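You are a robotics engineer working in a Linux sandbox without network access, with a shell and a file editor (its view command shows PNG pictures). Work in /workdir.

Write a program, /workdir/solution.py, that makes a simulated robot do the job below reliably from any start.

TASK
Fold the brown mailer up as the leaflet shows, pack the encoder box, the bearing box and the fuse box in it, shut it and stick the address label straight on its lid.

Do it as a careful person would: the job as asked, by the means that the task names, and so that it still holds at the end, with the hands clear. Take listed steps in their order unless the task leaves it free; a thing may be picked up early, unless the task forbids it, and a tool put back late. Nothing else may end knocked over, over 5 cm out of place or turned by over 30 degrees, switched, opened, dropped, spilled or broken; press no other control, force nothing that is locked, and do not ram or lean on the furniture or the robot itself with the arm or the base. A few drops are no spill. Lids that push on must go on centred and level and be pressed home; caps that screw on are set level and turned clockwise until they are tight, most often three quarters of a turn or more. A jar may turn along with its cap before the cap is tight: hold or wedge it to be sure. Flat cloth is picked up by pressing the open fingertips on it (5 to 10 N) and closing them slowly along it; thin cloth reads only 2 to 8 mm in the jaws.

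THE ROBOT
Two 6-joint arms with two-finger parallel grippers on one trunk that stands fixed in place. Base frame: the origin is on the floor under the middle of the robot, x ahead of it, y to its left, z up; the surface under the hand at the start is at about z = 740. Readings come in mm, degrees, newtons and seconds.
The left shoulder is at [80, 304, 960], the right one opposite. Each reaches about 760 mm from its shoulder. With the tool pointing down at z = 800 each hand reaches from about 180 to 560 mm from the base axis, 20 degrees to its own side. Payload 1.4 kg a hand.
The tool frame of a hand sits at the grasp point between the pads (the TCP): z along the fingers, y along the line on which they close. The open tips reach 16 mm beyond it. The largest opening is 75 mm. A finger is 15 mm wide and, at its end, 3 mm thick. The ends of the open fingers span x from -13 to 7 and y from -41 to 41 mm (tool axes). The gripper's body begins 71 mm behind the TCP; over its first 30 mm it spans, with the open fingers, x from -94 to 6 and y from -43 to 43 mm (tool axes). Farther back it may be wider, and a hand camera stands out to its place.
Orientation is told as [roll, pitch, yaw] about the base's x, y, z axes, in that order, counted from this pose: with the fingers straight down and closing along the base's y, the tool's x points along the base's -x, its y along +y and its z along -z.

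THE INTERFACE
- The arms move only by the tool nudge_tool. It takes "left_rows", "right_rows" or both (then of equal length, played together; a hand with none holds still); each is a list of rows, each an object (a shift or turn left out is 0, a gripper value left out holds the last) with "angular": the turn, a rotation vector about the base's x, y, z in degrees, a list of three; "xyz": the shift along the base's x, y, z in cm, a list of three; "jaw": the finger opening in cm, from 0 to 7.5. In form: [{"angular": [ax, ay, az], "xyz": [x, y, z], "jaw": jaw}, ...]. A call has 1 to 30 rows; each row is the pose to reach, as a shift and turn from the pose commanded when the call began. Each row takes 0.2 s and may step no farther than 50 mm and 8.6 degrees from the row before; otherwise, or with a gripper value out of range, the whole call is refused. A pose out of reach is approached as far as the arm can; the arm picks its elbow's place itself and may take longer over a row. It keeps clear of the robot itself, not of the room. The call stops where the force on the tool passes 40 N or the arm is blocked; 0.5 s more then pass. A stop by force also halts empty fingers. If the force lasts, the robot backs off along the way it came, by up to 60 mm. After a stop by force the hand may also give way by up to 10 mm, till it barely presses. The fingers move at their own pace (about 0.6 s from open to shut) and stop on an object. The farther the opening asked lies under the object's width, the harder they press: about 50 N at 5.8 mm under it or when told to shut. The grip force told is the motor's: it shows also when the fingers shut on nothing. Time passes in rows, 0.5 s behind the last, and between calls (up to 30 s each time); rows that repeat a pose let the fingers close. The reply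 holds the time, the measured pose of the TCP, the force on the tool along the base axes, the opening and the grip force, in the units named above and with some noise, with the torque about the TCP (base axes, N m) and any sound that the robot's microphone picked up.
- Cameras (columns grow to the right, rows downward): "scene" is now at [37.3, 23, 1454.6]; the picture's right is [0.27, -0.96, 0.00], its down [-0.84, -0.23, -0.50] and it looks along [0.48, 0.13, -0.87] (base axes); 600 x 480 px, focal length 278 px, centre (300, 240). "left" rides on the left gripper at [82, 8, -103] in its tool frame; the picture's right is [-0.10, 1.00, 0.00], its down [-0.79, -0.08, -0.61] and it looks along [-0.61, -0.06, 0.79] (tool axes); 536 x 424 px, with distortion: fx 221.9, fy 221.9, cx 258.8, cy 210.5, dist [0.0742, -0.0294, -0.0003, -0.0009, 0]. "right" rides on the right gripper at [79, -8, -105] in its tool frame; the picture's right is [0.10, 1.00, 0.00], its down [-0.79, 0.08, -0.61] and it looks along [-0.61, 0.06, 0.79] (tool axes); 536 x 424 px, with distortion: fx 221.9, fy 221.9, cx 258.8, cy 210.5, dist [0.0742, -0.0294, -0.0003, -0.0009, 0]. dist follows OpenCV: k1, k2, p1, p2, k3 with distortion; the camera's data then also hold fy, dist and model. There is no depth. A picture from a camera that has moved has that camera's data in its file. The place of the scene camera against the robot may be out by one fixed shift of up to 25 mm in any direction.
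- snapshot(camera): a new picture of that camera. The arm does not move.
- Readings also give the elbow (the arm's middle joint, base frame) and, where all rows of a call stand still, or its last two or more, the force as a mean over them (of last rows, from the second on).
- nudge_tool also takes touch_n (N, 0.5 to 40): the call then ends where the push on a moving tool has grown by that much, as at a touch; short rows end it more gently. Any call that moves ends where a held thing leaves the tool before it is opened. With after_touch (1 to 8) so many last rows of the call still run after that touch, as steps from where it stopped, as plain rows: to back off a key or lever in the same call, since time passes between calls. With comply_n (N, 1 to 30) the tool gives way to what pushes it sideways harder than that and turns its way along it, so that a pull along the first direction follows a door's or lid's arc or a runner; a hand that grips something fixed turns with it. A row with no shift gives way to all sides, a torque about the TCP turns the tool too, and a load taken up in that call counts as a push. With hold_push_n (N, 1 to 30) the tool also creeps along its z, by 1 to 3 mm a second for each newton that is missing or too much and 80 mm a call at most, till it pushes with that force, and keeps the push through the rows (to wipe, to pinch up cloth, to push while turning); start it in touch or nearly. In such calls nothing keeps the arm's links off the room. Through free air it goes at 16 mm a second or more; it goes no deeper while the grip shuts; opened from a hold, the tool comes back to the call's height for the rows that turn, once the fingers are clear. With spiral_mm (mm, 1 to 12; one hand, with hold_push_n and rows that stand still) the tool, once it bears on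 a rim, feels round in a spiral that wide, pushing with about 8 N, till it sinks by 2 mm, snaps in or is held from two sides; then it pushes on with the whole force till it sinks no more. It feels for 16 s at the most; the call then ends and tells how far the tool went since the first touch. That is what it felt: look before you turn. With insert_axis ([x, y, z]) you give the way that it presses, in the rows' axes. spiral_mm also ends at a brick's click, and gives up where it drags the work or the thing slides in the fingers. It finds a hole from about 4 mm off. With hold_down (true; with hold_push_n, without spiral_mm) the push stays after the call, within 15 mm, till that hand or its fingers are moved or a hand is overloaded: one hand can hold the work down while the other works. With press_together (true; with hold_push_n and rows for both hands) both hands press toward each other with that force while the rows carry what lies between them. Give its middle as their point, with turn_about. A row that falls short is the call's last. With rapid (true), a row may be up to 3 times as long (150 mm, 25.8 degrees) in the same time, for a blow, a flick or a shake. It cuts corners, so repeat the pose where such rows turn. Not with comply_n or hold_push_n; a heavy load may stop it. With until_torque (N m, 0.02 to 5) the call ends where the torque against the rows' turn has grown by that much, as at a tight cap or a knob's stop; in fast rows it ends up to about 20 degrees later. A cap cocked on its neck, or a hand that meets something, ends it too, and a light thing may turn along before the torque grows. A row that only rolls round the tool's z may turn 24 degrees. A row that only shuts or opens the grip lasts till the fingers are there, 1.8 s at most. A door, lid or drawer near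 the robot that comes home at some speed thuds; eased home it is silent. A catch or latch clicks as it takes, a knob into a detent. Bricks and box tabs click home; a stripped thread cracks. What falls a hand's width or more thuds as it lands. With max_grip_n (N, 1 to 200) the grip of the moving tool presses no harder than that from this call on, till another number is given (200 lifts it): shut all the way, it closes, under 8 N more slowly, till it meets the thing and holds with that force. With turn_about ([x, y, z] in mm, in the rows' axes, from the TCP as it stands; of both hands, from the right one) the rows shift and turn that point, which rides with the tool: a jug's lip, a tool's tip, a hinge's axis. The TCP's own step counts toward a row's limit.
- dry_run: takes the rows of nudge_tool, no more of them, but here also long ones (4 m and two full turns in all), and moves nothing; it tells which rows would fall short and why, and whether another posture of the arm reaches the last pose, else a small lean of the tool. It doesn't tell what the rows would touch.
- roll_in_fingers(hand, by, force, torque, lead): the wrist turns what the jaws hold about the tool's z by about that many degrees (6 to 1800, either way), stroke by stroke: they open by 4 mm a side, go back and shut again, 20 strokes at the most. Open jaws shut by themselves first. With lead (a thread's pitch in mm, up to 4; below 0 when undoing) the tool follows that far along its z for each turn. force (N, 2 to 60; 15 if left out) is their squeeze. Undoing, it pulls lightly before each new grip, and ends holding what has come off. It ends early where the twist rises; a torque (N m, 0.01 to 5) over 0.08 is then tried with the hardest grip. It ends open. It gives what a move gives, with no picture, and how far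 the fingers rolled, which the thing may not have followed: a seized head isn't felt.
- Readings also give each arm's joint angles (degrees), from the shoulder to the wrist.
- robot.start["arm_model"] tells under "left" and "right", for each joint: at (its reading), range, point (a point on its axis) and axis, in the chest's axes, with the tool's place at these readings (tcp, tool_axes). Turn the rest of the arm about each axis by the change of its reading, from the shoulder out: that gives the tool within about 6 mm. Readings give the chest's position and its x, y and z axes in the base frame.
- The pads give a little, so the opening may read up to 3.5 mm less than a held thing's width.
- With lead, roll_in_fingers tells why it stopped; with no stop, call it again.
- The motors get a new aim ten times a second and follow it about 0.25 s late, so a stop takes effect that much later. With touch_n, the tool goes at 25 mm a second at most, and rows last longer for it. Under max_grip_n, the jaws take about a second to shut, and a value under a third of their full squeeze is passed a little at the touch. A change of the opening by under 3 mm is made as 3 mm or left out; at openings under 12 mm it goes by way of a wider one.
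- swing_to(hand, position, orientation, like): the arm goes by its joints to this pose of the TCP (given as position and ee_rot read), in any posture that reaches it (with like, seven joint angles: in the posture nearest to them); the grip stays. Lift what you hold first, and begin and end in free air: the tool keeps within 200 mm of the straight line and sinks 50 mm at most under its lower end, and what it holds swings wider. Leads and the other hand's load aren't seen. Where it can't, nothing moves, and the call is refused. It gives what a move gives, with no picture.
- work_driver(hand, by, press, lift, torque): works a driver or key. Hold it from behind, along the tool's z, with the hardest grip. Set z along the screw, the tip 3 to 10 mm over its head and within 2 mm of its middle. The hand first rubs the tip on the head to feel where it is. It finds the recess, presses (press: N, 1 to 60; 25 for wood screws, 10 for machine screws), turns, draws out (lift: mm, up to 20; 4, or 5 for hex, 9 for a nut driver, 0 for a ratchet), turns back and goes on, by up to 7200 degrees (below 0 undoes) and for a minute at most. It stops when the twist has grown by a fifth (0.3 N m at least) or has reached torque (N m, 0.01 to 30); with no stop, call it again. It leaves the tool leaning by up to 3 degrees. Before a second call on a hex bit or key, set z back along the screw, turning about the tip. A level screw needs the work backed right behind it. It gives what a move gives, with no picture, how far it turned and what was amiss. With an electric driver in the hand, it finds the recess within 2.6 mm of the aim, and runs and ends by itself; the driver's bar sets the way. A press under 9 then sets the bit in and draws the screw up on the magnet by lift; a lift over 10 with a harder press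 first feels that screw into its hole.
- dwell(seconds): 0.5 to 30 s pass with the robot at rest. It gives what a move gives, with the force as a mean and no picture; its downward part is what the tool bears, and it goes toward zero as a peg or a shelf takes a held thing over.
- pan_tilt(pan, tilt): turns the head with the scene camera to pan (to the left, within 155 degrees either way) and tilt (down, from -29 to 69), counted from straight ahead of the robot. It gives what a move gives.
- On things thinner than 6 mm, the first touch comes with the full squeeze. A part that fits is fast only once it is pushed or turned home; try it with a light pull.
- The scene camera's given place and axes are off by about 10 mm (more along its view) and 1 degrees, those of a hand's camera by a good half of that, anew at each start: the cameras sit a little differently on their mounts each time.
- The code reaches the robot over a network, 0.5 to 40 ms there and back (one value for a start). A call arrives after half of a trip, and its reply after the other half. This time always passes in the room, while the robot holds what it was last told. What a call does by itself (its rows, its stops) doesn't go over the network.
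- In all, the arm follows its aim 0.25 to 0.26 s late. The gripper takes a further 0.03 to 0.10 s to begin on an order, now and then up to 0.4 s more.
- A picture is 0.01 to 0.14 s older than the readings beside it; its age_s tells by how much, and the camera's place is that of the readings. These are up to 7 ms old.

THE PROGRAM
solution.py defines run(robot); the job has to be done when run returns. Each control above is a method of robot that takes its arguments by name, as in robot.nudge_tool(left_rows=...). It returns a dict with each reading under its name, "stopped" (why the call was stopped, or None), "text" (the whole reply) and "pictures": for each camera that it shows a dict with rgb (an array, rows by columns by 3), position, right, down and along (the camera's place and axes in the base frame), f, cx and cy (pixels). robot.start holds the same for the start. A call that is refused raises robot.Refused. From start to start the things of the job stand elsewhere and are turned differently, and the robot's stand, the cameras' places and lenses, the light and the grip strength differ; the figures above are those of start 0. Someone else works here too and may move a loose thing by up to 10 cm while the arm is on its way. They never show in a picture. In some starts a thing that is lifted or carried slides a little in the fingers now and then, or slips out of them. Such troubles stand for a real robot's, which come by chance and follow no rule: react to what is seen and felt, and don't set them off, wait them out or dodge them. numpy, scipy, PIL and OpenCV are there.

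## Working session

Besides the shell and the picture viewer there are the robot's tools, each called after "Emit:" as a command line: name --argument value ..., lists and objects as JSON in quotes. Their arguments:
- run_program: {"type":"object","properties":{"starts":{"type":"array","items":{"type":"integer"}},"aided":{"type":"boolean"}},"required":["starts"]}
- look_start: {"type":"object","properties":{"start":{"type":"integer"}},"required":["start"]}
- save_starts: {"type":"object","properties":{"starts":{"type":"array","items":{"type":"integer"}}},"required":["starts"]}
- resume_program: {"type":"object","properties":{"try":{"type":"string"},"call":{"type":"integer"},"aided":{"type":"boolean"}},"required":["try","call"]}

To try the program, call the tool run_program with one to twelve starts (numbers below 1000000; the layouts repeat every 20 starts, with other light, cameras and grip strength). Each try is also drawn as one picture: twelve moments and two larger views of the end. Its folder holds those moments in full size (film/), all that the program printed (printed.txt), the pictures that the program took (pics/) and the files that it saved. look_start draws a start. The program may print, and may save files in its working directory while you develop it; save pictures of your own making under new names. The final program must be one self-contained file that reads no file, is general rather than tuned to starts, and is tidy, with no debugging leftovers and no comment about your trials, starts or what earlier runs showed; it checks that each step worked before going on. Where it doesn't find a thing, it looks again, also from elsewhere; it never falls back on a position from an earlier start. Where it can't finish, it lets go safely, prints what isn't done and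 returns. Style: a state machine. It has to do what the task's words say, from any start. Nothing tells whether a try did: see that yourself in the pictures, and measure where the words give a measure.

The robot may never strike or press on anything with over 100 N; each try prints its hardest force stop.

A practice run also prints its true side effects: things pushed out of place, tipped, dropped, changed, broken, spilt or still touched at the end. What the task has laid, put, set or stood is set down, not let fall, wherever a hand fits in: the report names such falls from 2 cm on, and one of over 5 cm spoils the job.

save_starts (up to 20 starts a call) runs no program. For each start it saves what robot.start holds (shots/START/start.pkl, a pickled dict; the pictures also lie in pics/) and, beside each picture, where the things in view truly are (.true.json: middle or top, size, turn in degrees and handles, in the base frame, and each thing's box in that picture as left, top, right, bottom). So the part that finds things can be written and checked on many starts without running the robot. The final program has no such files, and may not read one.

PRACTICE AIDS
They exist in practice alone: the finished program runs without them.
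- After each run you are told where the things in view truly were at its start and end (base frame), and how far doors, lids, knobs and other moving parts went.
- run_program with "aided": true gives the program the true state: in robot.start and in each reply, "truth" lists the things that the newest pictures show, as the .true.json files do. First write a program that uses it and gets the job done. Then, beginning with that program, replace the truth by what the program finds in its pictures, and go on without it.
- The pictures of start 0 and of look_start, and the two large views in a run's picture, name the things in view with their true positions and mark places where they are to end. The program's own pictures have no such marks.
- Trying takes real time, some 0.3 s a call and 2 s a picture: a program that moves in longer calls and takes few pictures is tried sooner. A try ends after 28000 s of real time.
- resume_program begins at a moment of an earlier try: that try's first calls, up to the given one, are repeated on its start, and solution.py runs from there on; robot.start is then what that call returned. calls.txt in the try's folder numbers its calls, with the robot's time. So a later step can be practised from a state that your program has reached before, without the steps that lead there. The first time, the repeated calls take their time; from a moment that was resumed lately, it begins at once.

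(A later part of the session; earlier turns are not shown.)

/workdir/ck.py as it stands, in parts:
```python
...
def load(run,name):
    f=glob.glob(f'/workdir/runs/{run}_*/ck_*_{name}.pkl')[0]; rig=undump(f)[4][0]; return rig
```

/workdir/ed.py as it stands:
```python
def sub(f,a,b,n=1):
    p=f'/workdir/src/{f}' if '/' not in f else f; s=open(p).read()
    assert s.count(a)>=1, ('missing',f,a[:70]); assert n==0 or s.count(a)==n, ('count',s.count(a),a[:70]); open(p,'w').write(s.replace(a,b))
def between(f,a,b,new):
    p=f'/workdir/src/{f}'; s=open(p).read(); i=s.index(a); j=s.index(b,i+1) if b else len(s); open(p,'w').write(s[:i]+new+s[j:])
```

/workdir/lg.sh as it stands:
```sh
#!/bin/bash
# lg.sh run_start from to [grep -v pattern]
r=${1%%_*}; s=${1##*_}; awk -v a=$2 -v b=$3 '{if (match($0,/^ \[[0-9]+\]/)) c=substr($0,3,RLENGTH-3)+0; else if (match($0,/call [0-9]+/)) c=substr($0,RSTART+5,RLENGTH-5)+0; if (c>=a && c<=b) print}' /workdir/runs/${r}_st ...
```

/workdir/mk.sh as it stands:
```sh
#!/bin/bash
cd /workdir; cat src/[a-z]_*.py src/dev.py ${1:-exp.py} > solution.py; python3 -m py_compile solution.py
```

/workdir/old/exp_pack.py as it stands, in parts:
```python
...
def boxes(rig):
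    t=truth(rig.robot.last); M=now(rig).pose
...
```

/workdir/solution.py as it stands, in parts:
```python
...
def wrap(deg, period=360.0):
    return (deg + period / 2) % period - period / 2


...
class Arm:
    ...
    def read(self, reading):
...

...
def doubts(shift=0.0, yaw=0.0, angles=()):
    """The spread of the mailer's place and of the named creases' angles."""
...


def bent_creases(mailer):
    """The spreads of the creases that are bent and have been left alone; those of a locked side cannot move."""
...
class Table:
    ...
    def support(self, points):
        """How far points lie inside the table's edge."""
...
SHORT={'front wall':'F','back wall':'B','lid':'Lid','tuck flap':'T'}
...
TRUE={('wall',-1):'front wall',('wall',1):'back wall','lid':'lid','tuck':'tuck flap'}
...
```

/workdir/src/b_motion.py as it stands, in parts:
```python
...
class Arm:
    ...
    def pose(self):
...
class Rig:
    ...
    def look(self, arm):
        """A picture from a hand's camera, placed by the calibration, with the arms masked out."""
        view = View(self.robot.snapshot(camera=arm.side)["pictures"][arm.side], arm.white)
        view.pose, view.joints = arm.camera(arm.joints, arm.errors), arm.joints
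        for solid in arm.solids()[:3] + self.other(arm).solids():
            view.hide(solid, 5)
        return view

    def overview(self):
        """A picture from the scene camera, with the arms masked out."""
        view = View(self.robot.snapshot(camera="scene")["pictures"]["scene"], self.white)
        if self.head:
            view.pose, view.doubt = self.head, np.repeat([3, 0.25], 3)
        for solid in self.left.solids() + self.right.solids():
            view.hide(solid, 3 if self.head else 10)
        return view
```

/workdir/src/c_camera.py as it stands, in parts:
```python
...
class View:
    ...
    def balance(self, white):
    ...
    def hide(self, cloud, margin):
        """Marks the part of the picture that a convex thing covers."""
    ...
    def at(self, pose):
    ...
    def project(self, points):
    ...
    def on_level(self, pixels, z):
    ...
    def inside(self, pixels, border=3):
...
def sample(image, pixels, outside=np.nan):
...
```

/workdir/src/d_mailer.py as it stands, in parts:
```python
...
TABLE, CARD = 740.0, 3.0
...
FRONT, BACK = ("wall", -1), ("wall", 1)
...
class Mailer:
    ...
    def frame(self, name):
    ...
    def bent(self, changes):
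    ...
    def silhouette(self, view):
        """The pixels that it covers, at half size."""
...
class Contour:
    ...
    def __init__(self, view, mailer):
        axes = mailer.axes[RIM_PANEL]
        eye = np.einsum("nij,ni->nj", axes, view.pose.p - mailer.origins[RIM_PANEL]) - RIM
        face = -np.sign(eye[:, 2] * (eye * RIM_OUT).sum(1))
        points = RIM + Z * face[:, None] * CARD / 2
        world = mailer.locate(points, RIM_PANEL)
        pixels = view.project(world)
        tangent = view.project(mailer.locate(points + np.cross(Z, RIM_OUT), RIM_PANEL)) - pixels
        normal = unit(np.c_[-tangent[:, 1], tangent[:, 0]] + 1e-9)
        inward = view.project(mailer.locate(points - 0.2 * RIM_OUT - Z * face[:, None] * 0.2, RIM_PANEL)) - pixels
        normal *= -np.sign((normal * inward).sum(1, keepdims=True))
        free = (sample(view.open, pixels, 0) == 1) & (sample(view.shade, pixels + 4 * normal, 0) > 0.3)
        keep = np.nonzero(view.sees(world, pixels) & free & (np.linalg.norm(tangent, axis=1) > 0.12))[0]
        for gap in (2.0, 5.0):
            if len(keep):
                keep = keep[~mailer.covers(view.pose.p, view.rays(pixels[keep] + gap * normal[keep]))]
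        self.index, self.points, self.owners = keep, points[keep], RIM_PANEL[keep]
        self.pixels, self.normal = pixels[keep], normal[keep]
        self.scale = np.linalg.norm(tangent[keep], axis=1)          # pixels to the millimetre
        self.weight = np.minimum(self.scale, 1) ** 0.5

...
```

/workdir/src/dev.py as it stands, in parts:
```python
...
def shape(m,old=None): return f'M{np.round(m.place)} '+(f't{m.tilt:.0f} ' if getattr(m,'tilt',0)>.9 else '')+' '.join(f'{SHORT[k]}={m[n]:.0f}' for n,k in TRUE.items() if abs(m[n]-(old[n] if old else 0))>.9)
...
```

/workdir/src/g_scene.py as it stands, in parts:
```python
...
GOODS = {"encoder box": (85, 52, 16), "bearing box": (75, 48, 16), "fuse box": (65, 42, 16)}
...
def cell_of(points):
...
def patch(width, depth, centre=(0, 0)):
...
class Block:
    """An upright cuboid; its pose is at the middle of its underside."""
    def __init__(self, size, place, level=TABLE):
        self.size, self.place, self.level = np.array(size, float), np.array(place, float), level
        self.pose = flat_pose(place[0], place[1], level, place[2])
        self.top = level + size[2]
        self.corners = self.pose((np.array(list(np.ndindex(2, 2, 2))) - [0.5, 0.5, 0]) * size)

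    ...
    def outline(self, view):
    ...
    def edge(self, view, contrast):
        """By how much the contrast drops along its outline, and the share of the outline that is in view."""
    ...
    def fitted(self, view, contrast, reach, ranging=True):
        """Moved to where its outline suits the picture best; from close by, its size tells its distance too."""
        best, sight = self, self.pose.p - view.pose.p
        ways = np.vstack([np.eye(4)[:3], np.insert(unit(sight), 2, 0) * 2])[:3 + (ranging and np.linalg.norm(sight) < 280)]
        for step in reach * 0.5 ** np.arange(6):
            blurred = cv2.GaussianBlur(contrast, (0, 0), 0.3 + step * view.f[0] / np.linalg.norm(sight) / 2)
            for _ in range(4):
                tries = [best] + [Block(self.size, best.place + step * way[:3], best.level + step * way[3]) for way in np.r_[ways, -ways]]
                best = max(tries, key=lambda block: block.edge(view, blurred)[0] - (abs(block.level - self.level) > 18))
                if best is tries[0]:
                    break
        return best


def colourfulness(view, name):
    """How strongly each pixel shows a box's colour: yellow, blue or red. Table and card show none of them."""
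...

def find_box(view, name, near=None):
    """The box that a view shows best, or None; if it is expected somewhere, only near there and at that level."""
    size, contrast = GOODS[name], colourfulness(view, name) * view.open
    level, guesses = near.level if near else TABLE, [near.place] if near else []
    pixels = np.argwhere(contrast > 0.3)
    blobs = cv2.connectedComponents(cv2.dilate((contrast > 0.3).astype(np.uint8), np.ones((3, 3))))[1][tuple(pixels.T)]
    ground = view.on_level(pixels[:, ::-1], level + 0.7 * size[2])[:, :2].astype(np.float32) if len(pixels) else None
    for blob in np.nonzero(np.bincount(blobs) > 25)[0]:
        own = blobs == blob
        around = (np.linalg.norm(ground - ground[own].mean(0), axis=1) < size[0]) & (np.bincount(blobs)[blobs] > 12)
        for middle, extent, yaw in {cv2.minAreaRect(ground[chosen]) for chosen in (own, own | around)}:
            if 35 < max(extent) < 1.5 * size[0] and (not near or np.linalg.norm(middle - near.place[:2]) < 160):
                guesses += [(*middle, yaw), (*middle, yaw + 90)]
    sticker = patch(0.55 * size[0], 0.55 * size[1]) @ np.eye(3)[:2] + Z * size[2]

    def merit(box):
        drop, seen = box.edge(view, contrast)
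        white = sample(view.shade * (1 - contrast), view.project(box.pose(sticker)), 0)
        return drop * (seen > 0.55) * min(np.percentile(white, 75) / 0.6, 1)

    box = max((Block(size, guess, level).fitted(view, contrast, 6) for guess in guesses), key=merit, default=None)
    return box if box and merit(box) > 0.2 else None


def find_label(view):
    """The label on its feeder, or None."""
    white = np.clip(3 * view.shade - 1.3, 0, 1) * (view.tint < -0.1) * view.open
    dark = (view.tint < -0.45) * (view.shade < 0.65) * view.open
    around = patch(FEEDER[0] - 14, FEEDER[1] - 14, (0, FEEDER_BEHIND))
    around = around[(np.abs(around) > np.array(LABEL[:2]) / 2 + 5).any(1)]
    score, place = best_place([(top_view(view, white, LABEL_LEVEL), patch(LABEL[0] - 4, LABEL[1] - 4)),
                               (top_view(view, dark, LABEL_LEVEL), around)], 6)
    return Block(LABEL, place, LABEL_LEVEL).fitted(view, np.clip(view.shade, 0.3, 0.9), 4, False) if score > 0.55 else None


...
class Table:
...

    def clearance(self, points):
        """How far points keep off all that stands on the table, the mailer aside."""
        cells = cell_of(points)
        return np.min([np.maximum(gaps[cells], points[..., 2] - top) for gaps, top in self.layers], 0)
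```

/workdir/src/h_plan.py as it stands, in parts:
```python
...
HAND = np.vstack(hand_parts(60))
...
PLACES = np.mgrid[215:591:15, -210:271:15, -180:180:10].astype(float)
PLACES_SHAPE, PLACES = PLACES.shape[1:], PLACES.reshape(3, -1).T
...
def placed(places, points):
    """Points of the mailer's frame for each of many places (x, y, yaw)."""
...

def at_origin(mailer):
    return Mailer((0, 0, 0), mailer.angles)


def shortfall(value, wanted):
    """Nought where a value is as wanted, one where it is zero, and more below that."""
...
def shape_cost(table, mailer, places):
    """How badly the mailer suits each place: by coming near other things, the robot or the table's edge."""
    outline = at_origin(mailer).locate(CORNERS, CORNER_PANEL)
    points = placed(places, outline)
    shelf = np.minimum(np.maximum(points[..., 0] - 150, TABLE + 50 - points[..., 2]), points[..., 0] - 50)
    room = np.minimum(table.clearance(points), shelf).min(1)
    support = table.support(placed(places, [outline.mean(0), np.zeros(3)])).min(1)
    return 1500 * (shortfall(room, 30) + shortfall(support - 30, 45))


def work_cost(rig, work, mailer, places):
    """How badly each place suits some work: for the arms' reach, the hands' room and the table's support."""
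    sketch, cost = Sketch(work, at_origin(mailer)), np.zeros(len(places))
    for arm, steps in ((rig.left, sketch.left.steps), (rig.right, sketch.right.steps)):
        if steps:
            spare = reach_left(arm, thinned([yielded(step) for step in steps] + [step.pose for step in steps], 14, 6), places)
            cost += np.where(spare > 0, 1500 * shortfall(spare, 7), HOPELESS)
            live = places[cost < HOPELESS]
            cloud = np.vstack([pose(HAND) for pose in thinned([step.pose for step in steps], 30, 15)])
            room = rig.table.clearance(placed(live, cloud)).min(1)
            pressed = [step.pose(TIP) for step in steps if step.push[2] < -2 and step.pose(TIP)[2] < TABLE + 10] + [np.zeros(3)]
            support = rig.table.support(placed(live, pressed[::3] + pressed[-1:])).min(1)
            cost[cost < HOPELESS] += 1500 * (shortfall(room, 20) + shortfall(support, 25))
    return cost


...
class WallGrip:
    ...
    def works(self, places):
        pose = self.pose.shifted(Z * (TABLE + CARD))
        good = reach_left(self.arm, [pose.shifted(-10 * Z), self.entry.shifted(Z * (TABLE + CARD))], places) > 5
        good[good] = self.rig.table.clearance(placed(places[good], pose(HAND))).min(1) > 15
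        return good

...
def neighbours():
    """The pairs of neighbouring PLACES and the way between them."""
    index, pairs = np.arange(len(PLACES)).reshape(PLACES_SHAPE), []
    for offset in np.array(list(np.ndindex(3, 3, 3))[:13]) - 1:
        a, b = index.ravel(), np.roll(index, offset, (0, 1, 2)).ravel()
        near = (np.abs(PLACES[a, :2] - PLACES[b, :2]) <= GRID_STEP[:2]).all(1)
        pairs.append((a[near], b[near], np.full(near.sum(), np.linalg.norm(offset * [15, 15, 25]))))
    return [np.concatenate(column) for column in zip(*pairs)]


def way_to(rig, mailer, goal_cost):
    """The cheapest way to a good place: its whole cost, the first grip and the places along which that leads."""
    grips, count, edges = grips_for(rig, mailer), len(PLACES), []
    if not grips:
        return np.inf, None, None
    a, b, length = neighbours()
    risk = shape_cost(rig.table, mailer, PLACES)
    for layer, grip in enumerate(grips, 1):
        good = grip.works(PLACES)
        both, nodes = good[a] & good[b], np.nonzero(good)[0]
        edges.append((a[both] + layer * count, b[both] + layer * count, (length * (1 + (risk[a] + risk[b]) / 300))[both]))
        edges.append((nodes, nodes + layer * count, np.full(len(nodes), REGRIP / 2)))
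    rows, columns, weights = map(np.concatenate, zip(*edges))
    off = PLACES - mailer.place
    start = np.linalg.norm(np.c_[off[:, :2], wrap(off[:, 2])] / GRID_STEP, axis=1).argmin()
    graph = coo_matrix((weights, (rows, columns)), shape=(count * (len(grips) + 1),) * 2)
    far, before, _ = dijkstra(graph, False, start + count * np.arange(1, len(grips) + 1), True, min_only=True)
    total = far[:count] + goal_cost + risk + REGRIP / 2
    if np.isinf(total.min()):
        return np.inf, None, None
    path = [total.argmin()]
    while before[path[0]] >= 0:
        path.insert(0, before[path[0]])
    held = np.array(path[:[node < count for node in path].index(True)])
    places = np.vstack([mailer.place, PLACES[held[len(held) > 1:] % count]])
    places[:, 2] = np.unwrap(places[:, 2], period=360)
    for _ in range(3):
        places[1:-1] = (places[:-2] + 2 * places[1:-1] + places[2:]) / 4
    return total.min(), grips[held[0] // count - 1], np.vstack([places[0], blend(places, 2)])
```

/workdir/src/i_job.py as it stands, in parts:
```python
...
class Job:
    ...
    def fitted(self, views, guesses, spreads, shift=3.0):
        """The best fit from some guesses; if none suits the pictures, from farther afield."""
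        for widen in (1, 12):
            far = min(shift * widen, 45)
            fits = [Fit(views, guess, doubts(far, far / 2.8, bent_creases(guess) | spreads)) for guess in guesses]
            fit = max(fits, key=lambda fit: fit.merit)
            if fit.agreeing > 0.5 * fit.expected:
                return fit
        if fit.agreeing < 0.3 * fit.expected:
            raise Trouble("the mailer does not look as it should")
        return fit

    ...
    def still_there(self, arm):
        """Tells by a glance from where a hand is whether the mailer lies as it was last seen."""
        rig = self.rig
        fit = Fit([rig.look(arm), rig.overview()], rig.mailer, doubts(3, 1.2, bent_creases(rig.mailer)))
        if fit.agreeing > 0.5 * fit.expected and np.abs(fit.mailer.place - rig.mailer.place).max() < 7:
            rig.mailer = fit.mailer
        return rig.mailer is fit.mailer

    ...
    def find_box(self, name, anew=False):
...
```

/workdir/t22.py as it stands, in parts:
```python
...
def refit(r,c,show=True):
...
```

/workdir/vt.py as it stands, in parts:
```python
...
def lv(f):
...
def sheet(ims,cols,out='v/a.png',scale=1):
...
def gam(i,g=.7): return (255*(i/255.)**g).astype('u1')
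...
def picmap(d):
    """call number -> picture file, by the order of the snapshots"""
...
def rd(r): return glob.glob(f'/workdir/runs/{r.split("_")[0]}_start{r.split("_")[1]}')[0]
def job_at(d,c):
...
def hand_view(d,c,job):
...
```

View /workdir/v/a.png

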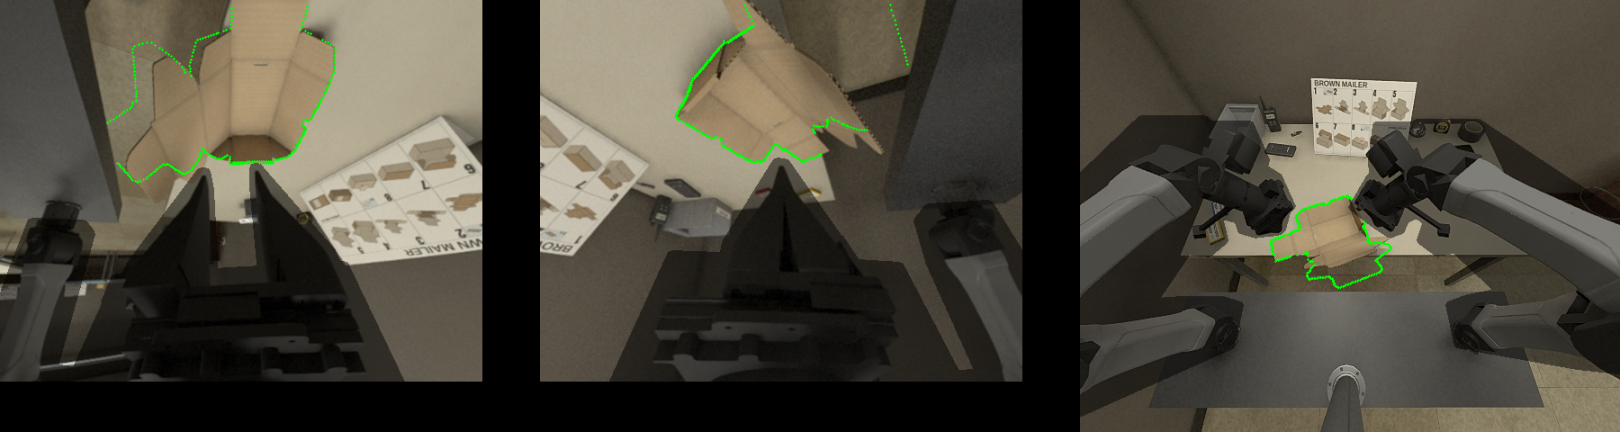

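```bash
cd /workdir && sed -n 1,100p src/c_camera.py | grep -v '^$' | sed -n 12,95p; cat > t26.py <<'E'
from t22 import *
ims=[]
for r,c in (('156_2',332),('156_7',340)):
    vs,g,sp,sh,t=refit(r,c)
    for v in vs:
        a=np.clip(v.tint*100+60,0,255); b=np.clip(v.shade*200,0,255)
        ims+= [cv2.resize(np.vstack([gam(v.rgb)[:300],cv2.applyColorMap(a.astype('u1'),cv2.COLORMAP_TURBO)[:300,:,::-1],cv2.applyColorMap(b.astype('u1'),cv2.COLORMAP_TURBO)[:300,:,::-1]]),(268,450))] if v.rgb.shape[0]<450 else [cv2.resize(np.vstack([gam(v.rgb)[100:400],cv2.applyColorMap(a.astype('u1'),cv2.COLORMAP_TURBO)[100:400,:,::-1],cv2.applyColorMap(b.astype('u1'),cv2.COLORMAP_TURBO)[100:400,:,::-1]]),(268,450))]
        sil=cv2.resize(t.silhouette(v).astype('u1'),v.tint.shape[::-1]); ins=(cv2.erode(sil,np.ones((15,15)))>0)&(v.open>0)
        px=np.argwhere(np.ones_like(sil))[:,::-1]; P=v.on_level(px,740).reshape(*sil.shape,3); fl=(P[...,0]>175)&(P[...,0]<240)&(np.abs(P[...,1])<300)&(cv2.dilate(sil,np.ones((21,21)))==0)&(v.open>0)
        q=lambda x:np.percentile(x,(5,25,50,75,95)).round(2).tolist() if len(x) else 0
        print(r,'card',q(v.tint[ins].astype(float)),q(v.shade[ins].astype(float)),'floor',q(v.tint[fl].astype(float)),q(v.shade[fl].astype(float)))
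sheet(ims,6)
E
python3 t26.py
```

```text
        self.open = np.ones(self.rgb.shape[:2], np.float32)
        self.doubt = np.array([1.2] * 3 + [0.2] * 3)                # of the camera's pose: mm and degrees
        self.balance(white)
    def balance(self, white):
        self.soft = (cv2.GaussianBlur(self.rgb.astype(np.float32), (0, 0), 0.8) + 1) / white.astype(np.float32)
        self.light = self.soft.mean(-1)
        self.tint = np.log(self.soft[..., 0] / self.soft[..., 2]) / CARD_WARMTH       # 0 on the table, 1 on the card
        self.brown = self.soft[..., 0] - self.soft[..., 2]
        self.shade = self.light / np.percentile(self.light[::4, ::4], 85)
    def table_colour(self, centre, reach):
        """The colour of the table, from a patch around a point that shows both it and the card."""
        patch = centre + np.mgrid[-1:1:60j, -1:1:60j, 0:1].reshape(3, -1).T * [*reach, 0]
        pixels = self.project(patch)
        pixels = pixels[self.sees(patch, pixels) & (sample(self.open, pixels, 0) == 1)]
        colours = sample(cv2.GaussianBlur(self.rgb.astype(np.float32), (0, 0), 1.2) + 1, pixels)
        colours = colours[colours.sum(1) > 0.6 * np.percentile(colours.sum(1), 80)]
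        warmth, levels = np.log(colours[:, 0] / colours[:, 2]), np.arange(-0.3, 0.8, 0.01)
        share = lambda level, width: (np.abs(warmth - level[:, None]) < width).mean(1)
        level = levels[(share(levels, 0.025) * share(levels + CARD_WARMTH, 0.06)).argmax()]
        colour = np.median(colours[np.abs(warmth - level) < 0.05], 0)
        return colour / colour.mean()
    def hide(self, cloud, margin):
        """Marks the part of the picture that a convex thing covers."""
        ahead = (cloud - self.pose.p) @ self.pose.R[:, 2] > 5
        if ahead.sum() >= 3:
            hull = cv2.convexHull(np.clip(self.project(cloud[ahead]), -3000, 3000).astype(np.int32))
            cv2.fillConvexPoly(self.open, hull, 0)
            cv2.polylines(self.open, [hull], True, 0, 2 * margin)
    def card(self):
        """At half size: 1 where the picture shows card, -1 where it shows something else, 0 where it cannot tell."""
        vote = np.clip(3 * self.tint - 1.5, -1, 1) * np.clip(self.shade * 6 - 0.8, 0, 1) * self.open
        vote[self.tint > 3.2] = 0
        return vote[::2, ::2]
    def at(self, pose):
        other = copy.copy(self)
        other.pose = pose
        return other
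    def project(self, points):
        local = (np.asarray(points, float) - self.pose.p) @ self.pose.R
        depth = np.maximum(local[..., 2], 1.0)
        x, y = local[..., 0] / depth, local[..., 1] / depth
        r2 = np.minimum(x * x + y * y, 2.6)
        k1, k2, p1, p2, k3 = self.dist
        gain = 1 + r2 * (k1 + r2 * (k2 + r2 * k3))
        return np.stack([x * gain + 2 * p1 * x * y + p2 * (r2 + 2 * x * x),
                         y * gain + p1 * (r2 + 2 * y * y) + 2 * p2 * x * y], -1) * self.f + self.c
    def rays(self, pixels):
        pixels = np.asarray(pixels, float)
        lens = np.array([[self.f[0], 0, self.c[0]], [0, self.f[1], self.c[1]], [0, 0, 1]])
        flat = cv2.undistortPointsIter(pixels.reshape(-1, 1, 2), lens, self.dist, None, None, (3, 30, 1e-6))
        flat = flat.reshape(pixels.shape)
        return np.concatenate([flat, np.ones_like(flat[..., :1])], -1) @ self.pose.R.T
    def on_level(self, pixels, z):
        rays = self.rays(pixels)
        return self.pose.p + rays * (z - self.pose.p[2]) / rays[..., 2:]
    def inside(self, pixels, border=3):
        height, width = self.light.shape
        return ((pixels >= border) & (pixels < [width - border, height - border])).all(-1)
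    def sees(self, points, pixels):
        local = (points - self.pose.p) @ self.pose.R
        return self.inside(pixels) & (local[..., 2] > 0.55 * np.linalg.norm(local, axis=-1))
def sample(image, pixels, outside=np.nan):
    pixels = np.asarray(pixels, np.float32)
    if not pixels.size:
        return np.zeros(pixels.shape[:-1] + image.shape[2:])
    grid = pixels if pixels.ndim == 3 else pixels[None]
    values = cv2.remap(image, grid[..., 0], grid[..., 1], cv2.INTER_LINEAR, borderValue=(outside,) * 4)
    return values if pixels.ndim == 3 else values[0]
156_2 card [0.94, 1.01, 1.08, 1.15, 2.2] [0.35, 0.65, 0.76, 0.84, 0.88] floor [0.34, 0.4, 0.63, 0.69, 0.75] [0.49, 0.54, 0.57, 0.61, 0.65]
156_2 card [0.95, 1.02, 1.07, 1.12, 1.23] [0.56, 0.69, 0.76, 0.81, 0.87] floor [0.48, 0.67, 0.72, 0.78, 0.9] [0.09, 0.42, 0.45, 0.46, 0.48]
156_2 card [0.96, 1.03, 1.08, 1.12, 1.18] [0.8, 0.9, 0.97, 1.06, 1.1] floor [-0.55, 0.57, 0.95, 1.09, 1.29] [0.31, 0.37, 0.42, 0.47, 0.58]
156_7 card [0.91, 0.97, 1.03, 1.08, 2.13] [0.34, 0.66, 0.76, 0.87, 0.92] floor [-0.59, 0.36, 0.47, 0.68, 0.85] [0.38, 0.49, 0.57, 0.67, 0.72]
156_7 card [0.97, 1.04, 1.1, 1.16, 1.59] [0.5, 0.59, 0.67, 0.77, 0.88] floor [0.37, 0.66, 0.71, 0.8, 0.94] [0.19, 0.32, 0.41, 0.45, 0.48]
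156_7 card [0.94, 1.01, 1.06, 1.11, 1.18] [0.68, 0.75, 0.82, 0.92, 0.96] floor [-0.7, 0.56, 0.87, 1.08, 1.51] [0.28, 0.33, 0.38, 0.44, 0.51]
```

View /workdir/v/a.png

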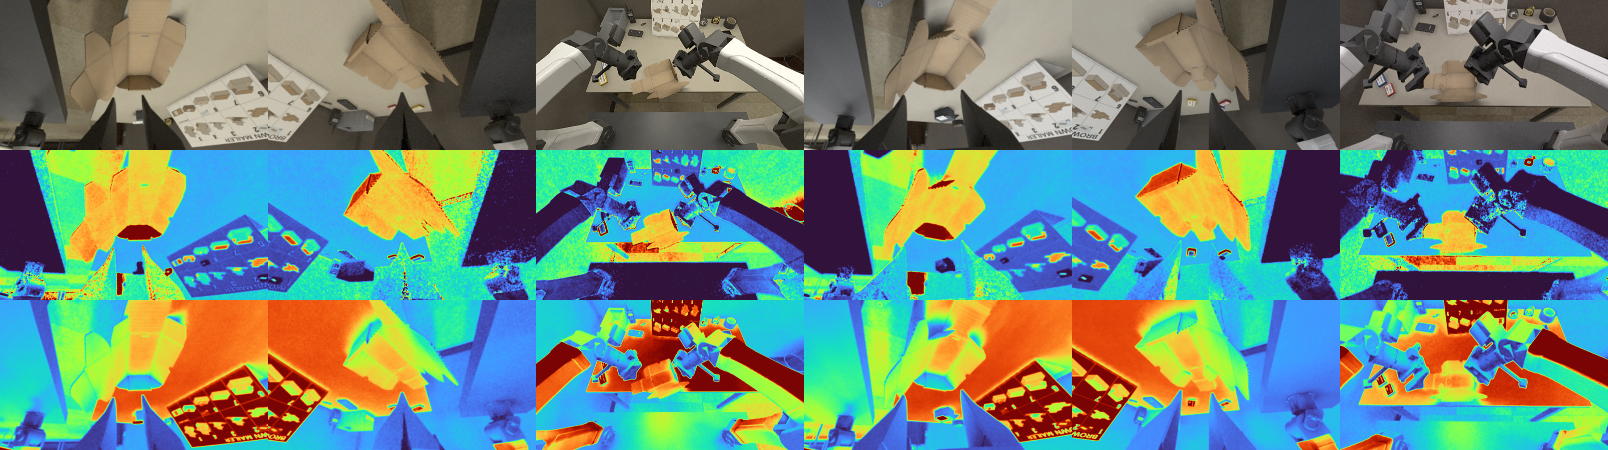

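```bash
cd /workdir && cp -r src old/src_156 && python3 - <<'E'
from ed import *
sub('c_camera.py',"        self.doubt = np.array([1.2]","        self.afield = np.zeros_like(self.open)                      # where the background is not the table\n        self.doubt = np.array([1.2]")
between('c_camera.py','    def card(self):','    def at(self','''    def note_table(self, table):
        """Marks the part of the picture that lies beyond the table's edge; the floor there has nearly the card's colour."""
        height, width = self.light.shape
        rays = self.rays(np.dstack(np.meshgrid(np.arange(2, width, 4), np.arange(2, height, 4))))
        ground = self.pose.p + rays * (TABLE - self.pose.p[2]) / np.minimum(rays[..., 2:], -1e-3)
        self.afield = cv2.resize((table.support(ground) < 5).astype(np.float32), (width, height))

    def card(self):
        """At half size: 1 where the picture shows card, -1 where it shows something else, 0 where it cannot tell."""
        vote = np.clip(3 * self.tint - 1.5 + self.afield * (3 * self.tint - 3.5), -1, 1)
        vote *= np.clip(self.shade * 6 - 0.8 - 2.2 * self.afield * (vote > 0), 0, 1) * self.open * (self.tint < 3.2)
        return vote[::2, ::2]

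''')
sub('d_mailer.py',"        free = (sample(view.open, pixels, 0) == 1) & (sample(view.shade, pixels + 4 * normal, 0) > 0.3)\n","        shade, tint, afield = (sample(image, pixels + 4 * normal, 0) for image in (view.shade, view.tint, view.afield))\n        free = (sample(view.open, pixels, 0) == 1) & (shade > 0.3) & (afield * tint < 0.5)\n")
sub('b_motion.py',"            view.hide(solid, 5)\n","            view.hide(solid, 5)\n        view.note_table(self.table)\n")
sub('b_motion.py',"            view.pose, view.doubt = self.head, np.repeat([3, 0.25], 3)\n","            view.pose, view.doubt = self.head, np.repeat([3, 0.25], 3)\n            view.note_table(self.table)\n")
E
grep -n "def between" -A6 ed.py; sed -n '/def note_table/,/def at/p' src/c_camera.py | tail -5; ./mk.sh; cat > t27.py <<'E'
from t22 import *
from multiprocessing import Pool
import solution as S
def one(a):
    r,c=a; d=rd(r)
    try:
        vs,g,sp,sh,t=refit(r,c); job=job_at(d,c)[0]
    except ValueError: return None
    if not job.rig.head: return None
    for v in vs: v.note_table(job.rig.table)
    if r in('156_2','156_7') and abs(g[0][BACK]-t[BACK])>12 and c>330: g=[x.bent({BACK:t[BACK]+4}) for x in g]
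    t0=time.time(); f=S.Fit; fits=[f(vs,x,doubts(min(sh,45),min(sh,45)/2.8,bent_creases(x)|sp)) for x in g]; fit=max(fits,key=lambda f:f.merit); m=fit.mailer
    dd=m.place-t.place; dd[2]=wrap(dd[2])
    bad=[f'{SHORT[k]}={m[n]:.0f}/{t[n]:.0f}' for n,k in TRUE.items() if abs(m[n]-t[n])>5 and n[0] not in('top','inner')]
    return r,c,len(vs),fit.agreeing,fit.expected,dd,bad,time.time()-t0
if __name__=='__main__':
    A=[(f'{sys.argv[1]}_{s}',int(f.split('_')[-1][:-4])) for s in sys.argv[2:] for f in glob.glob(rd(f'{sys.argv[1]}_{s}')+'/fit_*.pkl')]
    R=[x for x in Pool(2).map(one,sorted(A)) if x]
    print(len(R),np.percentile([x[3]/x[4] for x in R],(0,2,10,50))*100,np.mean([x[7] for x in R]))
    for x in R:
        if x[6] or x[3]<.82*x[4] or np.abs(x[5]).max()>7.5: print(*x[:7])
E
time python3 t27.py 156 2 7 1 4
```

```text
4:def between(f,a,b,new):
5-    p=f'/workdir/src/{f}'; s=open(p).read(); i=s.index(a); j=s.index(b,i+1) if b else len(s); open(p,'w').write(s[:i]+new+s[j:])
        vote = np.clip(3 * self.tint - 1.5 + self.afield * (3 * self.tint - 3.5), -1, 1)
        vote *= np.clip(self.shade * 6 - 0.8 - 2.2 * self.afield * (vote > 0), 0, 1) * self.open * (self.tint < 3.2)
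        return vote[::2, ::2]

    def at(self, pose):
122 [ 5.9 84.4 87.3 95.4] 0.3134874105453491
156_1 119 3 695 883 [-2.5 -5.1 -0.7] []
156_2 84 3 53 893 [ 28.6 -77.8 -26.4] []
156_2 393 3 596 694 [-3.6 -2.9 -0.7] ['Rbe=37/0']
156_7 351 3 690 723 [ 1.3 -1.3  0.1] ['Rbe=69/51']
156_7 362 3 742 780 [ 0.4 -0.4  0.2] ['Rbe=69/51']
real	0m25.916s
user	0m48.855s
sys	0m0.523s
```

```bash
cd /workdir && python3 - <<'E'
from ed import *
sub('i_job.py',"            if fit.agreeing > 0.5 * fit.expected:\n                return fit\n        if fit.agreeing < 0.3 * fit.expected:","            if fit.agreeing > 0.7 * fit.expected:\n                return fit\n        if fit.agreeing < 0.5 * fit.expected:")
sub('i_job.py',"        if fit.agreeing > 0.5 * fit.expected and np.abs(","        if fit.agreeing > 0.65 * fit.expected and np.abs(")
E
./mk.sh; cat > t28.py <<'E'
import sys,resource,tracemalloc
import solution as S
print('import',resource.getrusage(0).ru_maxrss//1024)
tracemalloc.start(); P={}
def w(o,n):
    f=getattr(o,n)
    def g(*a,**k):
        tracemalloc.reset_peak(); b=tracemalloc.get_traced_memory()[0]; r=f(*a,**k); P[n]=max(P.get(n,0),(tracemalloc.get_traced_memory()[1]-b)>>20); return r
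    setattr(o,n,g)
for n in('shape_cost','work_cost','_way','vantage','find_blank'): w(S,n)
w(S.Drag,'choose'); w(S.Job,'spot_for')
sys.argv=['',"6"]; exec(open('fake.py').read()); print(P,resource.getrusage(0).ru_maxrss//1024,tracemalloc.get_traced_memory()[0]>>20,len(S.CORNERS),len(S.HAND))
E
python3 t28.py
```

```text
import 91
The mailer is folded, packed, shut and labelled.
6 done 13 t=889 cpu=66 calls=423 ways 9 LOW 0 ROUTE 0
{'spot_for': 7, 'work_cost': 182, 'shape_cost': 551, '_way': 560, 'choose': 25, 'vantage': 13} 708 23 180 66
```

```bash
cd /workdir && python3 - <<'E'
from ed import *
sub('h_plan.py',"def at_origin(mailer):",'''def least(measure, places, points):
    """For each place of the mailer, the least that a measure gives over some points of its frame."""
    parts = np.array_split(places, 1 + len(places) * len(points) // 100000)
    return np.concatenate([measure(placed(part, points)).min(1) for part in parts])


def at_origin(mailer):''')
between('h_plan.py',"    points = placed(places, outline)\n","    return 1500 * (shortfall(room, 30)",'''    off_stand = lambda points: np.minimum(np.maximum(points[..., 0] - 150, TABLE + 50 - points[..., 2]), points[..., 0] - 50)
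    room = least(lambda points: np.minimum(table.clearance(points), off_stand(points)), places, outline)
    support = least(table.support, places, [outline.mean(0), np.zeros(3)])
''')
sub('h_plan.py',"rig.table.clearance(placed(live, cloud)).min(1)","least(rig.table.clearance, live, cloud)")
sub('h_plan.py',"rig.table.support(placed(live, pressed[::3] + pressed[-1:])).min(1)","least(rig.table.support, live, pressed[::3] + pressed[-1:])")
sub('h_plan.py',"self.rig.table.clearance(placed(places[good], pose(HAND))).min(1)","least(self.rig.table.clearance, places[good], pose(HAND))")
sub('h_plan.py',"np.arange(len(PLACES)).reshape(PLACES_SHAPE)","np.arange(len(PLACES), dtype=np.int32).reshape(PLACES_SHAPE)")
sub('h_plan.py',"np.nonzero(good)[0]\n        edges","np.nonzero(good)[0].astype(np.int32)\n        edges")
E
./mk.sh; python3 t28.py; cat > t29.py <<'E'
from t22 import *
d=rd('156_4'); job=job_at(d,582)[0]; ims=[]
for c in (582,584,589,591,599,601):
    v,arm=hand_view(d,c,job); im=gam(v.rgb).copy(); b=find_box(v,'bearing box',Block(GOODS['bearing box'],(570,457,0)))
    if b: cv2.polylines(im,[b.outline(v).round().astype('i4')],True,(0,255,0)); print(c,b.place,b.level,v.pose.p,arm.pose.p)
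    cv2.polylines(im,[Block(GOODS['bearing box'],(576,457,0)).outline(v).round().astype('i4')],True,(255,0,0))
    ims.append(im[:300])
print(job.rig.table.boxes['bearing box'].place); sheet(ims,3)
E
python3 t29.py; W=200 ./lg.sh 156_4 565 576; grep -n 'box ' runs/156_start4/log.txt | head -8 | cut -c1-150
```

```text
import 91
The mailer is folded, packed, shut and labelled.
6 done 13 t=889 cpu=53 calls=423 ways 9 LOW 0 ROUTE 0
{'spot_for': 7, 'work_cost': 9, 'shape_cost': 9, '_way': 57, 'choose': 25, 'vantage': 13} 183 20 180 66
582 [528.6 452.5  -3.6] 722.0394558315414 [461.4 479.1 883.8] [577.  464.8 809. ]
584 [571.1 468.7   0. ] 757.7174678542423 [404.6 465.3 891.5] [521.1 456.4 817.2]
589 [549.7 451.1   0.3] 722.1360885545761 [454.  465.6 896.5] [566.  452.8 816.1]
591 [596.7 466.1 180.2] 757.3491422170811 [429.7 464.1 889.4] [544.7 450.2 813.6]
599 [564.7 458.8   0.4] 733.557079448083 [470.4 483.  902.4] [594.8 470.3 843.1]
601 [574.5 457.4   0. ] 735.3532349220146 [444.9 468.6 893.8] [557.3 454.3 814.2]
[591.  463.1 179.9]
 [566] SEE 3v 1063/1126 d[-3.4 -0.6 0.3] 
 box 565_left encoder box (array([386.9, 52.4, 128.9]), 743) ([386.0, 62.0, 751.0], -50.0, 0)
 box 566_right encoder box (array([385.4, 65.6, -51.1]), 743) ([386.0, 62.0, 751.0], -50.0, 0)
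== pack1 call 566 t=1023 real=1953 M[385 62 -51] F=89 B=89 Lid=-53 T=62 Lo=90 Lt=91 Li=88 Lfe=89 Lbe=89 Lw=94 Ro=90 Rt=90 Ri=89 Rfe=89 Rbe=89 Rw=92
 box 568_left bearing box (array([540 , 449.3, 0.1]), 724) ([576.0, 457.0, 748.0], 180.0, 0)
 box 570_left bearing box (array([591.2, 462.8, 179.6]), 752) ([576.0, 457.0, 748.0], 180.0, 0)
 box 572_left bearing box (array([533.1, 449.1, -1.8]), 722) ([576.0, 457.0, 748.0], 180.0, 0)
 box 574_left bearing box (array([591 , 463.1, 179.9]), 745) ([576.0, 457.0, 748.0], 180.0, 0)
!! TROUBLE pack1 the bearing box cannot be taken
 [575] free_hands: l[-206,353,121] e[2,-2,-2] w74.5 
10:   box 38_left encoder box (array([574.4, 372.2,  27.3]), 741) ([578.0, 373.0, 748.0], 28.0, 0)
18:   box 48_left fuse box (array([512.3, 255.8,  59.7]), 744) ([517.0, 258.0, 748.0], -120.0, 0)
320:   box 549_left encoder box (array([292.8, 510.3,  42. ]), 741) ([299.0, 510.0, 748.0], 42.0, 0)
332:   box 565_left encoder box (array([386.9,  52.4, 128.9]), 743) ([386.0, 62.0, 751.0], -50.0, 0)
333:   box 566_right encoder box (array([385.4,  65.6, -51.1]), 743) ([386.0, 62.0, 751.0], -50.0, 0)
335:   box 568_left bearing box (array([540. , 449.3,   0.1]), 724) ([576.0, 457.0, 748.0], 180.0, 0)
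336:   box 570_left bearing box (array([591.2, 462.8, 179.6]), 752) ([576.0, 457.0, 748.0], 180.0, 0)
337:   box 572_left bearing box (array([533.1, 449.1,  -1.8]), 722) ([576.0, 457.0, 748.0], 180.0, 0)
```

View /workdir/v/a.png

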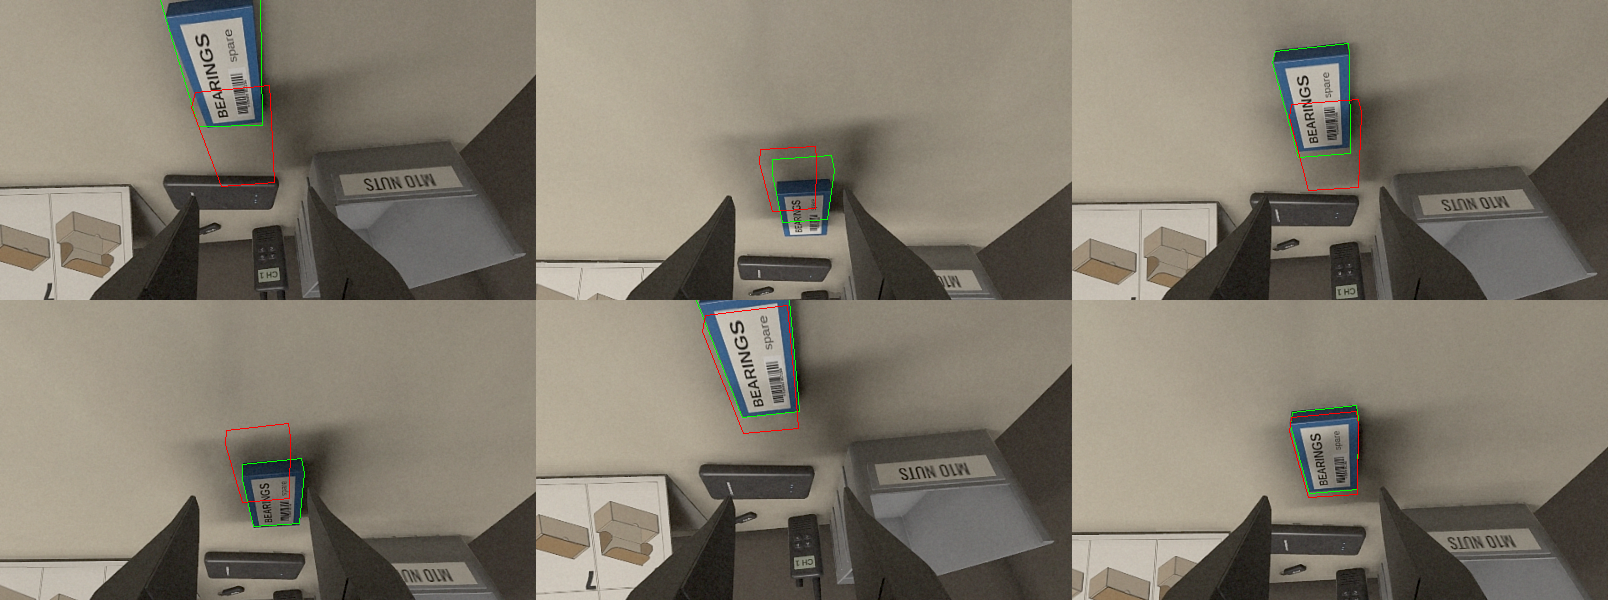

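```bash
cd /workdir && sed -n '567,574p;581,601p' runs/156_start4/calls.txt | tr '\n' ';'; cat > t30.py <<'E'
from t22 import *
d=rd('156_4'); job=job_at(d,582)[0]; pm=picmap(d)
for c in (549,568,570,572,574,582,584,589,591,599,601):
    v,arm=hand_view(d,c,job); j=json.load(open(pm[c][:-4]+'.json')); print(c,os.path.basename(pm[c]),j.get('age_s'),arm.q,arm.pose.p,arm.pose.R[:,2]*100)
print(arm.errors)
E
python3 t30.py; grep -n "def inverse" -B22 -A24 src/a_geom.py | grep -v '^[0-9]*-$' | cut -d- -f2- | tail -50
```

```text
567 1027.1 s nudge_tool;568 1027.1 s snapshot;569 1028.6 s nudge_tool;570 1028.7 s snapshot;571 1030.4 s nudge_tool;572 1030.4 s snapshot;573 1032.1 s nudge_tool;574 1032.2 s snapshot;581 1042.8 s nudge_tool;582 1042.8 s snapshot;583 1044.5 s nudge_tool;584 1044.5 s snapshot;585 1047.2 s nudge_tool;586 1050.7 s nudge_tool;587 1050.7 s snapshot;588 1054.0 s nudge_tool;589 1054.0 s snapshot;590 1055.5 s nudge_tool;591 1055.5 s snapshot;592 1057.8 s nudge_tool;593 1060.9 s nudge_tool;594 1064.5 s nudge_tool;595 1064.6 s snapshot;596 1064.6 s snapshot;597 1064.7 s snapshot;598 1068.6 s nudge_tool;599 1068.6 s snapshot;600 1070.5 s nudge_tool;601 1070.6 s snapshot;549 585_left.png 0.032 [-40.3  15.3 124.9  24.8  90.    2.2] [291.5 509.  822.1] [ 23.6  20.6 -95. ]
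568 604_left.png 0.018 [-17.8  72.   29.   67.4  84.5 -14.7] [561.1 459.5 807.2] [ 26.6  -0.6 -96.4]
570 606_left.png 0.043 [-17.4  53.2  63.1  47.7  84.2 -15.7] [536.8 448.2 820.9] [ 34.    0.9 -94. ]
572 608_left.png 0.024 [-17.8  73.   24.2  66.4  83.  -15.8] [581.9 462.2 823.1] [ 35.   -0.7 -93.7]
574 610_left.png 0.025 [-17.7  51.7  67.1  45.2  83.6 -17.8] [529.7 449.  815.7] [ 34.2   0.2 -94. ]
582 618_left.png 0.034 [-18.3  73.3  26.5  65.1  82.8 -15.7] [577.  464.8 809. ] [ 33.1  -1.4 -94.3]
584 620_left.png 0.025 [-18.8  50.3  69.3  44.5  84.3 -15. ] [521.1 456.4 817.2] [ 33.7   1.9 -94.1]
589 625_left.png 0.022 [-17.   70.7  29.8  66.8  84.4 -14.4] [566.  452.8 816.1] [ 28.5  -0.5 -95.8]
591 627_left.png 0.047 [-17.4  57.1  57.1  50.6  84.  -15.8] [544.7 450.2 813.6] [ 32.5   0.2 -94.6]
599 635_left.png 0.026 [-18.5  65.1  36.6  55.5  81.8 -15.7] [594.8 470.3 843.1] [ 45.2   0.9 -89.2]
601 637_left.png 0.04 [-17.5  65.2  41.2  60.6  84.1 -15.6] [557.3 454.3 814.2] [ 29.2  -0.7 -95.6]
[  0.6  -0.    0.2  -3.7   1.2  -0.8 -18.7   1.   -0.   -0.4  -0.8  -0.    5.7   6.2  -4.3   0.2   0.1  -0.3]
        R1 = turn(Z * s * q[0])
        R2 = R1 @ turn(Y * q[1])
        R3 = R2 @ turn(Y * (q[2] - 90))
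        R4 = R3 @ turn(Y * q[3])
        R5 = R4 @ turn(Z * s * (90 - q[4]))
        R = R5 @ turn(X * s * q[5]) @ TOOL_AT_ZERO
        shoulder = self.root + 20 * R1[:, 0]
        elbow = shoulder + UPPER_ARM * R2[:, 2]
        bend = elbow + R3 @ FOREARM
        wrist = bend + WRIST * R4[:, 0]
        points = np.array([self.root, shoulder, elbow, bend, wrist, wrist])
        axes = np.array([s * Z, R1[:, 1], R1[:, 1], R1[:, 1], -s * R4[:, 2], s * R5[:, 0]])
        return Pose(wrist + R @ WRIST_TO_TCP, R), points, axes
    def forward(self, q):
        return self.chain(q)[0]
    def spine(self, q):
        """Points along the arm from the shoulder to the end of the wrist's motor."""
        _, points, axes = self.chain(q)
        return np.vstack([points[1:5], points[4] - 45 * self.sign * axes[4]])
145:    def inverse(self, pose):
        """Joint angles for a pose, or a stack of poses; beyond reach the elbow's angle comes out under its limit."""
        x, y, up = np.moveaxis(pose.p - pose.R @ WRIST_TO_TCP - self.root, -1, 0)
        azimuth = np.degrees(np.arctan2(y, x))
        along, across = pose.R[..., 2], pose.R[..., 0]
        ahead = lambda v: v[..., 0] * cosd(azimuth) + v[..., 1] * sind(azimuth)
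        aside = lambda v: v[..., 1] * cosd(azimuth) - v[..., 0] * sind(azimuth)
        swing = np.degrees(np.arcsin(np.clip(aside(along), -1, 1)))
        pitch = wrap(np.degrees(np.arctan2(-along[..., 2], ahead(along))) - 90) + 90
        out = np.hypot(x, y) - 20 - WRIST * cosd(pitch)
        up = up + WRIST * sind(pitch)
        fore = np.linalg.norm(FOREARM)
        c = (out ** 2 + up ** 2 - UPPER_ARM ** 2 - fore ** 2) / (2 * UPPER_ARM * fore)
        bend = np.arccos(np.clip(c, -1, 1))
        q2 = np.degrees(np.arctan2(out, up) - np.arctan2(fore * np.sin(bend), UPPER_ARM + fore * np.cos(bend)))
        q3 = np.degrees(bend + np.arctan2(FOREARM[2], FOREARM[0]))
        forward = ahead(across) * cosd(pitch) - across[..., 2] * sind(pitch)
        upward = ahead(across) * sind(pitch) + across[..., 2] * cosd(pitch)
        roll = np.degrees(np.arctan2(aside(across) * cosd(swing) - forward * sind(swing), -upward))
        s = self.sign
        return np.stack([s * azimuth, q2, q3 - 100 * np.maximum(c - 1, 0), pitch - q2 - q3 + 90, 90 - s * swing, s * roll], -1)
    def jacobian(self, q):
        """Metres of the TCP per radian of each joint."""
        pose, points, axes = self.chain(q)
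```

```bash
cd /workdir && python3 - <<'E'
from ed import *
between('g_scene.py','def find_box(view','def find_label(view)','''def sticker_seen(view, contrast, points):
    """How clearly some points on a box show its white sticker, from 0 to 1."""
    return min(np.percentile(sample(view.shade * (1 - contrast), view.project(points), 0), 75) / 0.6, 1)


def find_box(view, name, near=None, table=None):
    """The box that a view shows best, or None; if it is expected somewhere, only near there and at that level.

    Given the table, the box may also have tumbled onto its side or its back, wherever there was room."""
    size, contrast = np.array(GOODS[name]), colourfulness(view, name) * view.open
    level, guesses = near.level if near else TABLE, [near.place] if near else []
    pixels = np.argwhere(contrast > 0.3)
    blobs = cv2.connectedComponents(cv2.dilate((contrast > 0.3).astype(np.uint8), np.ones((3, 3))))[1][tuple(pixels.T)]
    ground = view.on_level(pixels[:, ::-1], level + 0.7 * size[2])[:, :2].astype(np.float32) if len(pixels) else None
    for blob in np.nonzero(np.bincount(blobs) > 25)[0]:
        own = blobs == blob
        around = (np.linalg.norm(ground - ground[own].mean(0), axis=1) < size[0]) & (np.bincount(blobs)[blobs] > 12)
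        for middle, extent, yaw in {cv2.minAreaRect(ground[chosen]) for chosen in (own, own | around)}:
            if 35 < max(extent) < (2.2 if table else 1.5) * size[0] and (not near or np.linalg.norm(middle - near.place[:2]) < 160):
                guesses += [(*middle, yaw), (*middle, yaw + 90)]

    def merit(box):
        drop, seen = box.edge(view, contrast)
        marked = sticker_seen(view, contrast, box.pose(patch(*0.55 * size[:2]) @ np.eye(3)[:2] + Z * size[2])) * box.flat
        return drop * (seen > 0.55) * max(marked, 0.75 * bool(table and drop > 0.4 and table.was_free(box.pose.p)))

    boxes = [Block(size, guess, level).fitted(view, contrast, 6) for guess in guesses]
    if table:
        boxes += [Block(size[[0, 2, 1]], guess, level).fitted(view, contrast, 10) for guess in guesses]
    box = max(boxes, key=merit, default=None)
    return box if box and merit(box) > 0.2 else None


''')
sub('g_scene.py',"        self.top = level + size[2]\n","        self.top, self.flat = level + size[2], size[2] < size[1]\n")
sub('g_scene.py',"(abs(block.level - self.level) > 18)","(abs(block.level - self.level) > 12)")
sub('g_scene.py',"    def clearance(self, points):",'''    def was_free(self, point):
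        return min(self.inside[cell_of(point)], self.clutter[cell_of(point)]) > 10

    def clearance(self, points):''')
E
./mk.sh; cat > t29.py <<'E'
from t22 import *
d=rd('156_7'); job=job_at(d,594)[0]; ims=[]; rig=job.rig; pm=picmap(d)
for c in (577,583,584,594,600,601,604,605):
    if c not in pm: continue
    if 'scene' in pm[c]: v=lv(pm[c]); v.balance(rig.white); v.pose=rig.head
    else: v,arm=hand_view(d,c,job)
    im=gam(v.rgb).copy(); t0=time.time(); b=find_box(v,'bearing box',None,rig.table); ct=colourfulness(v,'bearing box')
    if b: cv2.polylines(im,[b.outline(v).round().astype('i4')],True,(0,255,0)); print(c,b.size,b.place,b.level,b.edge(v,ct),time.time()-t0)
    tb=Block((75,16,48),(375,462,-146)); print('   true',tb.edge(v,ct),tb.fitted(v,ct,3).edge(v,ct))
    ims.append(cv2.resize(im[150:300,50:290],(480,300),interpolation=cv2.INTER_CUBIC) if 'scene' in pm[c] else im[:300,:480])
sheet(ims,3)
E
python3 t29.py
```

```text
Traceback (most recent call last):
  File "/workdir/t29.py", line 7, in <module>
    im=gam(v.rgb).copy(); t0=time.time(); b=find_box(v,'bearing box',None,rig.table); ct=colourfulness(v,'bearing box')
                                            ~~~~~~~~^^^^^^^^^^^^^^^^^^^^^^^^^^^^^^^^
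TypeError: find_box() takes from 2 to 3 positional arguments but 4 were given
```

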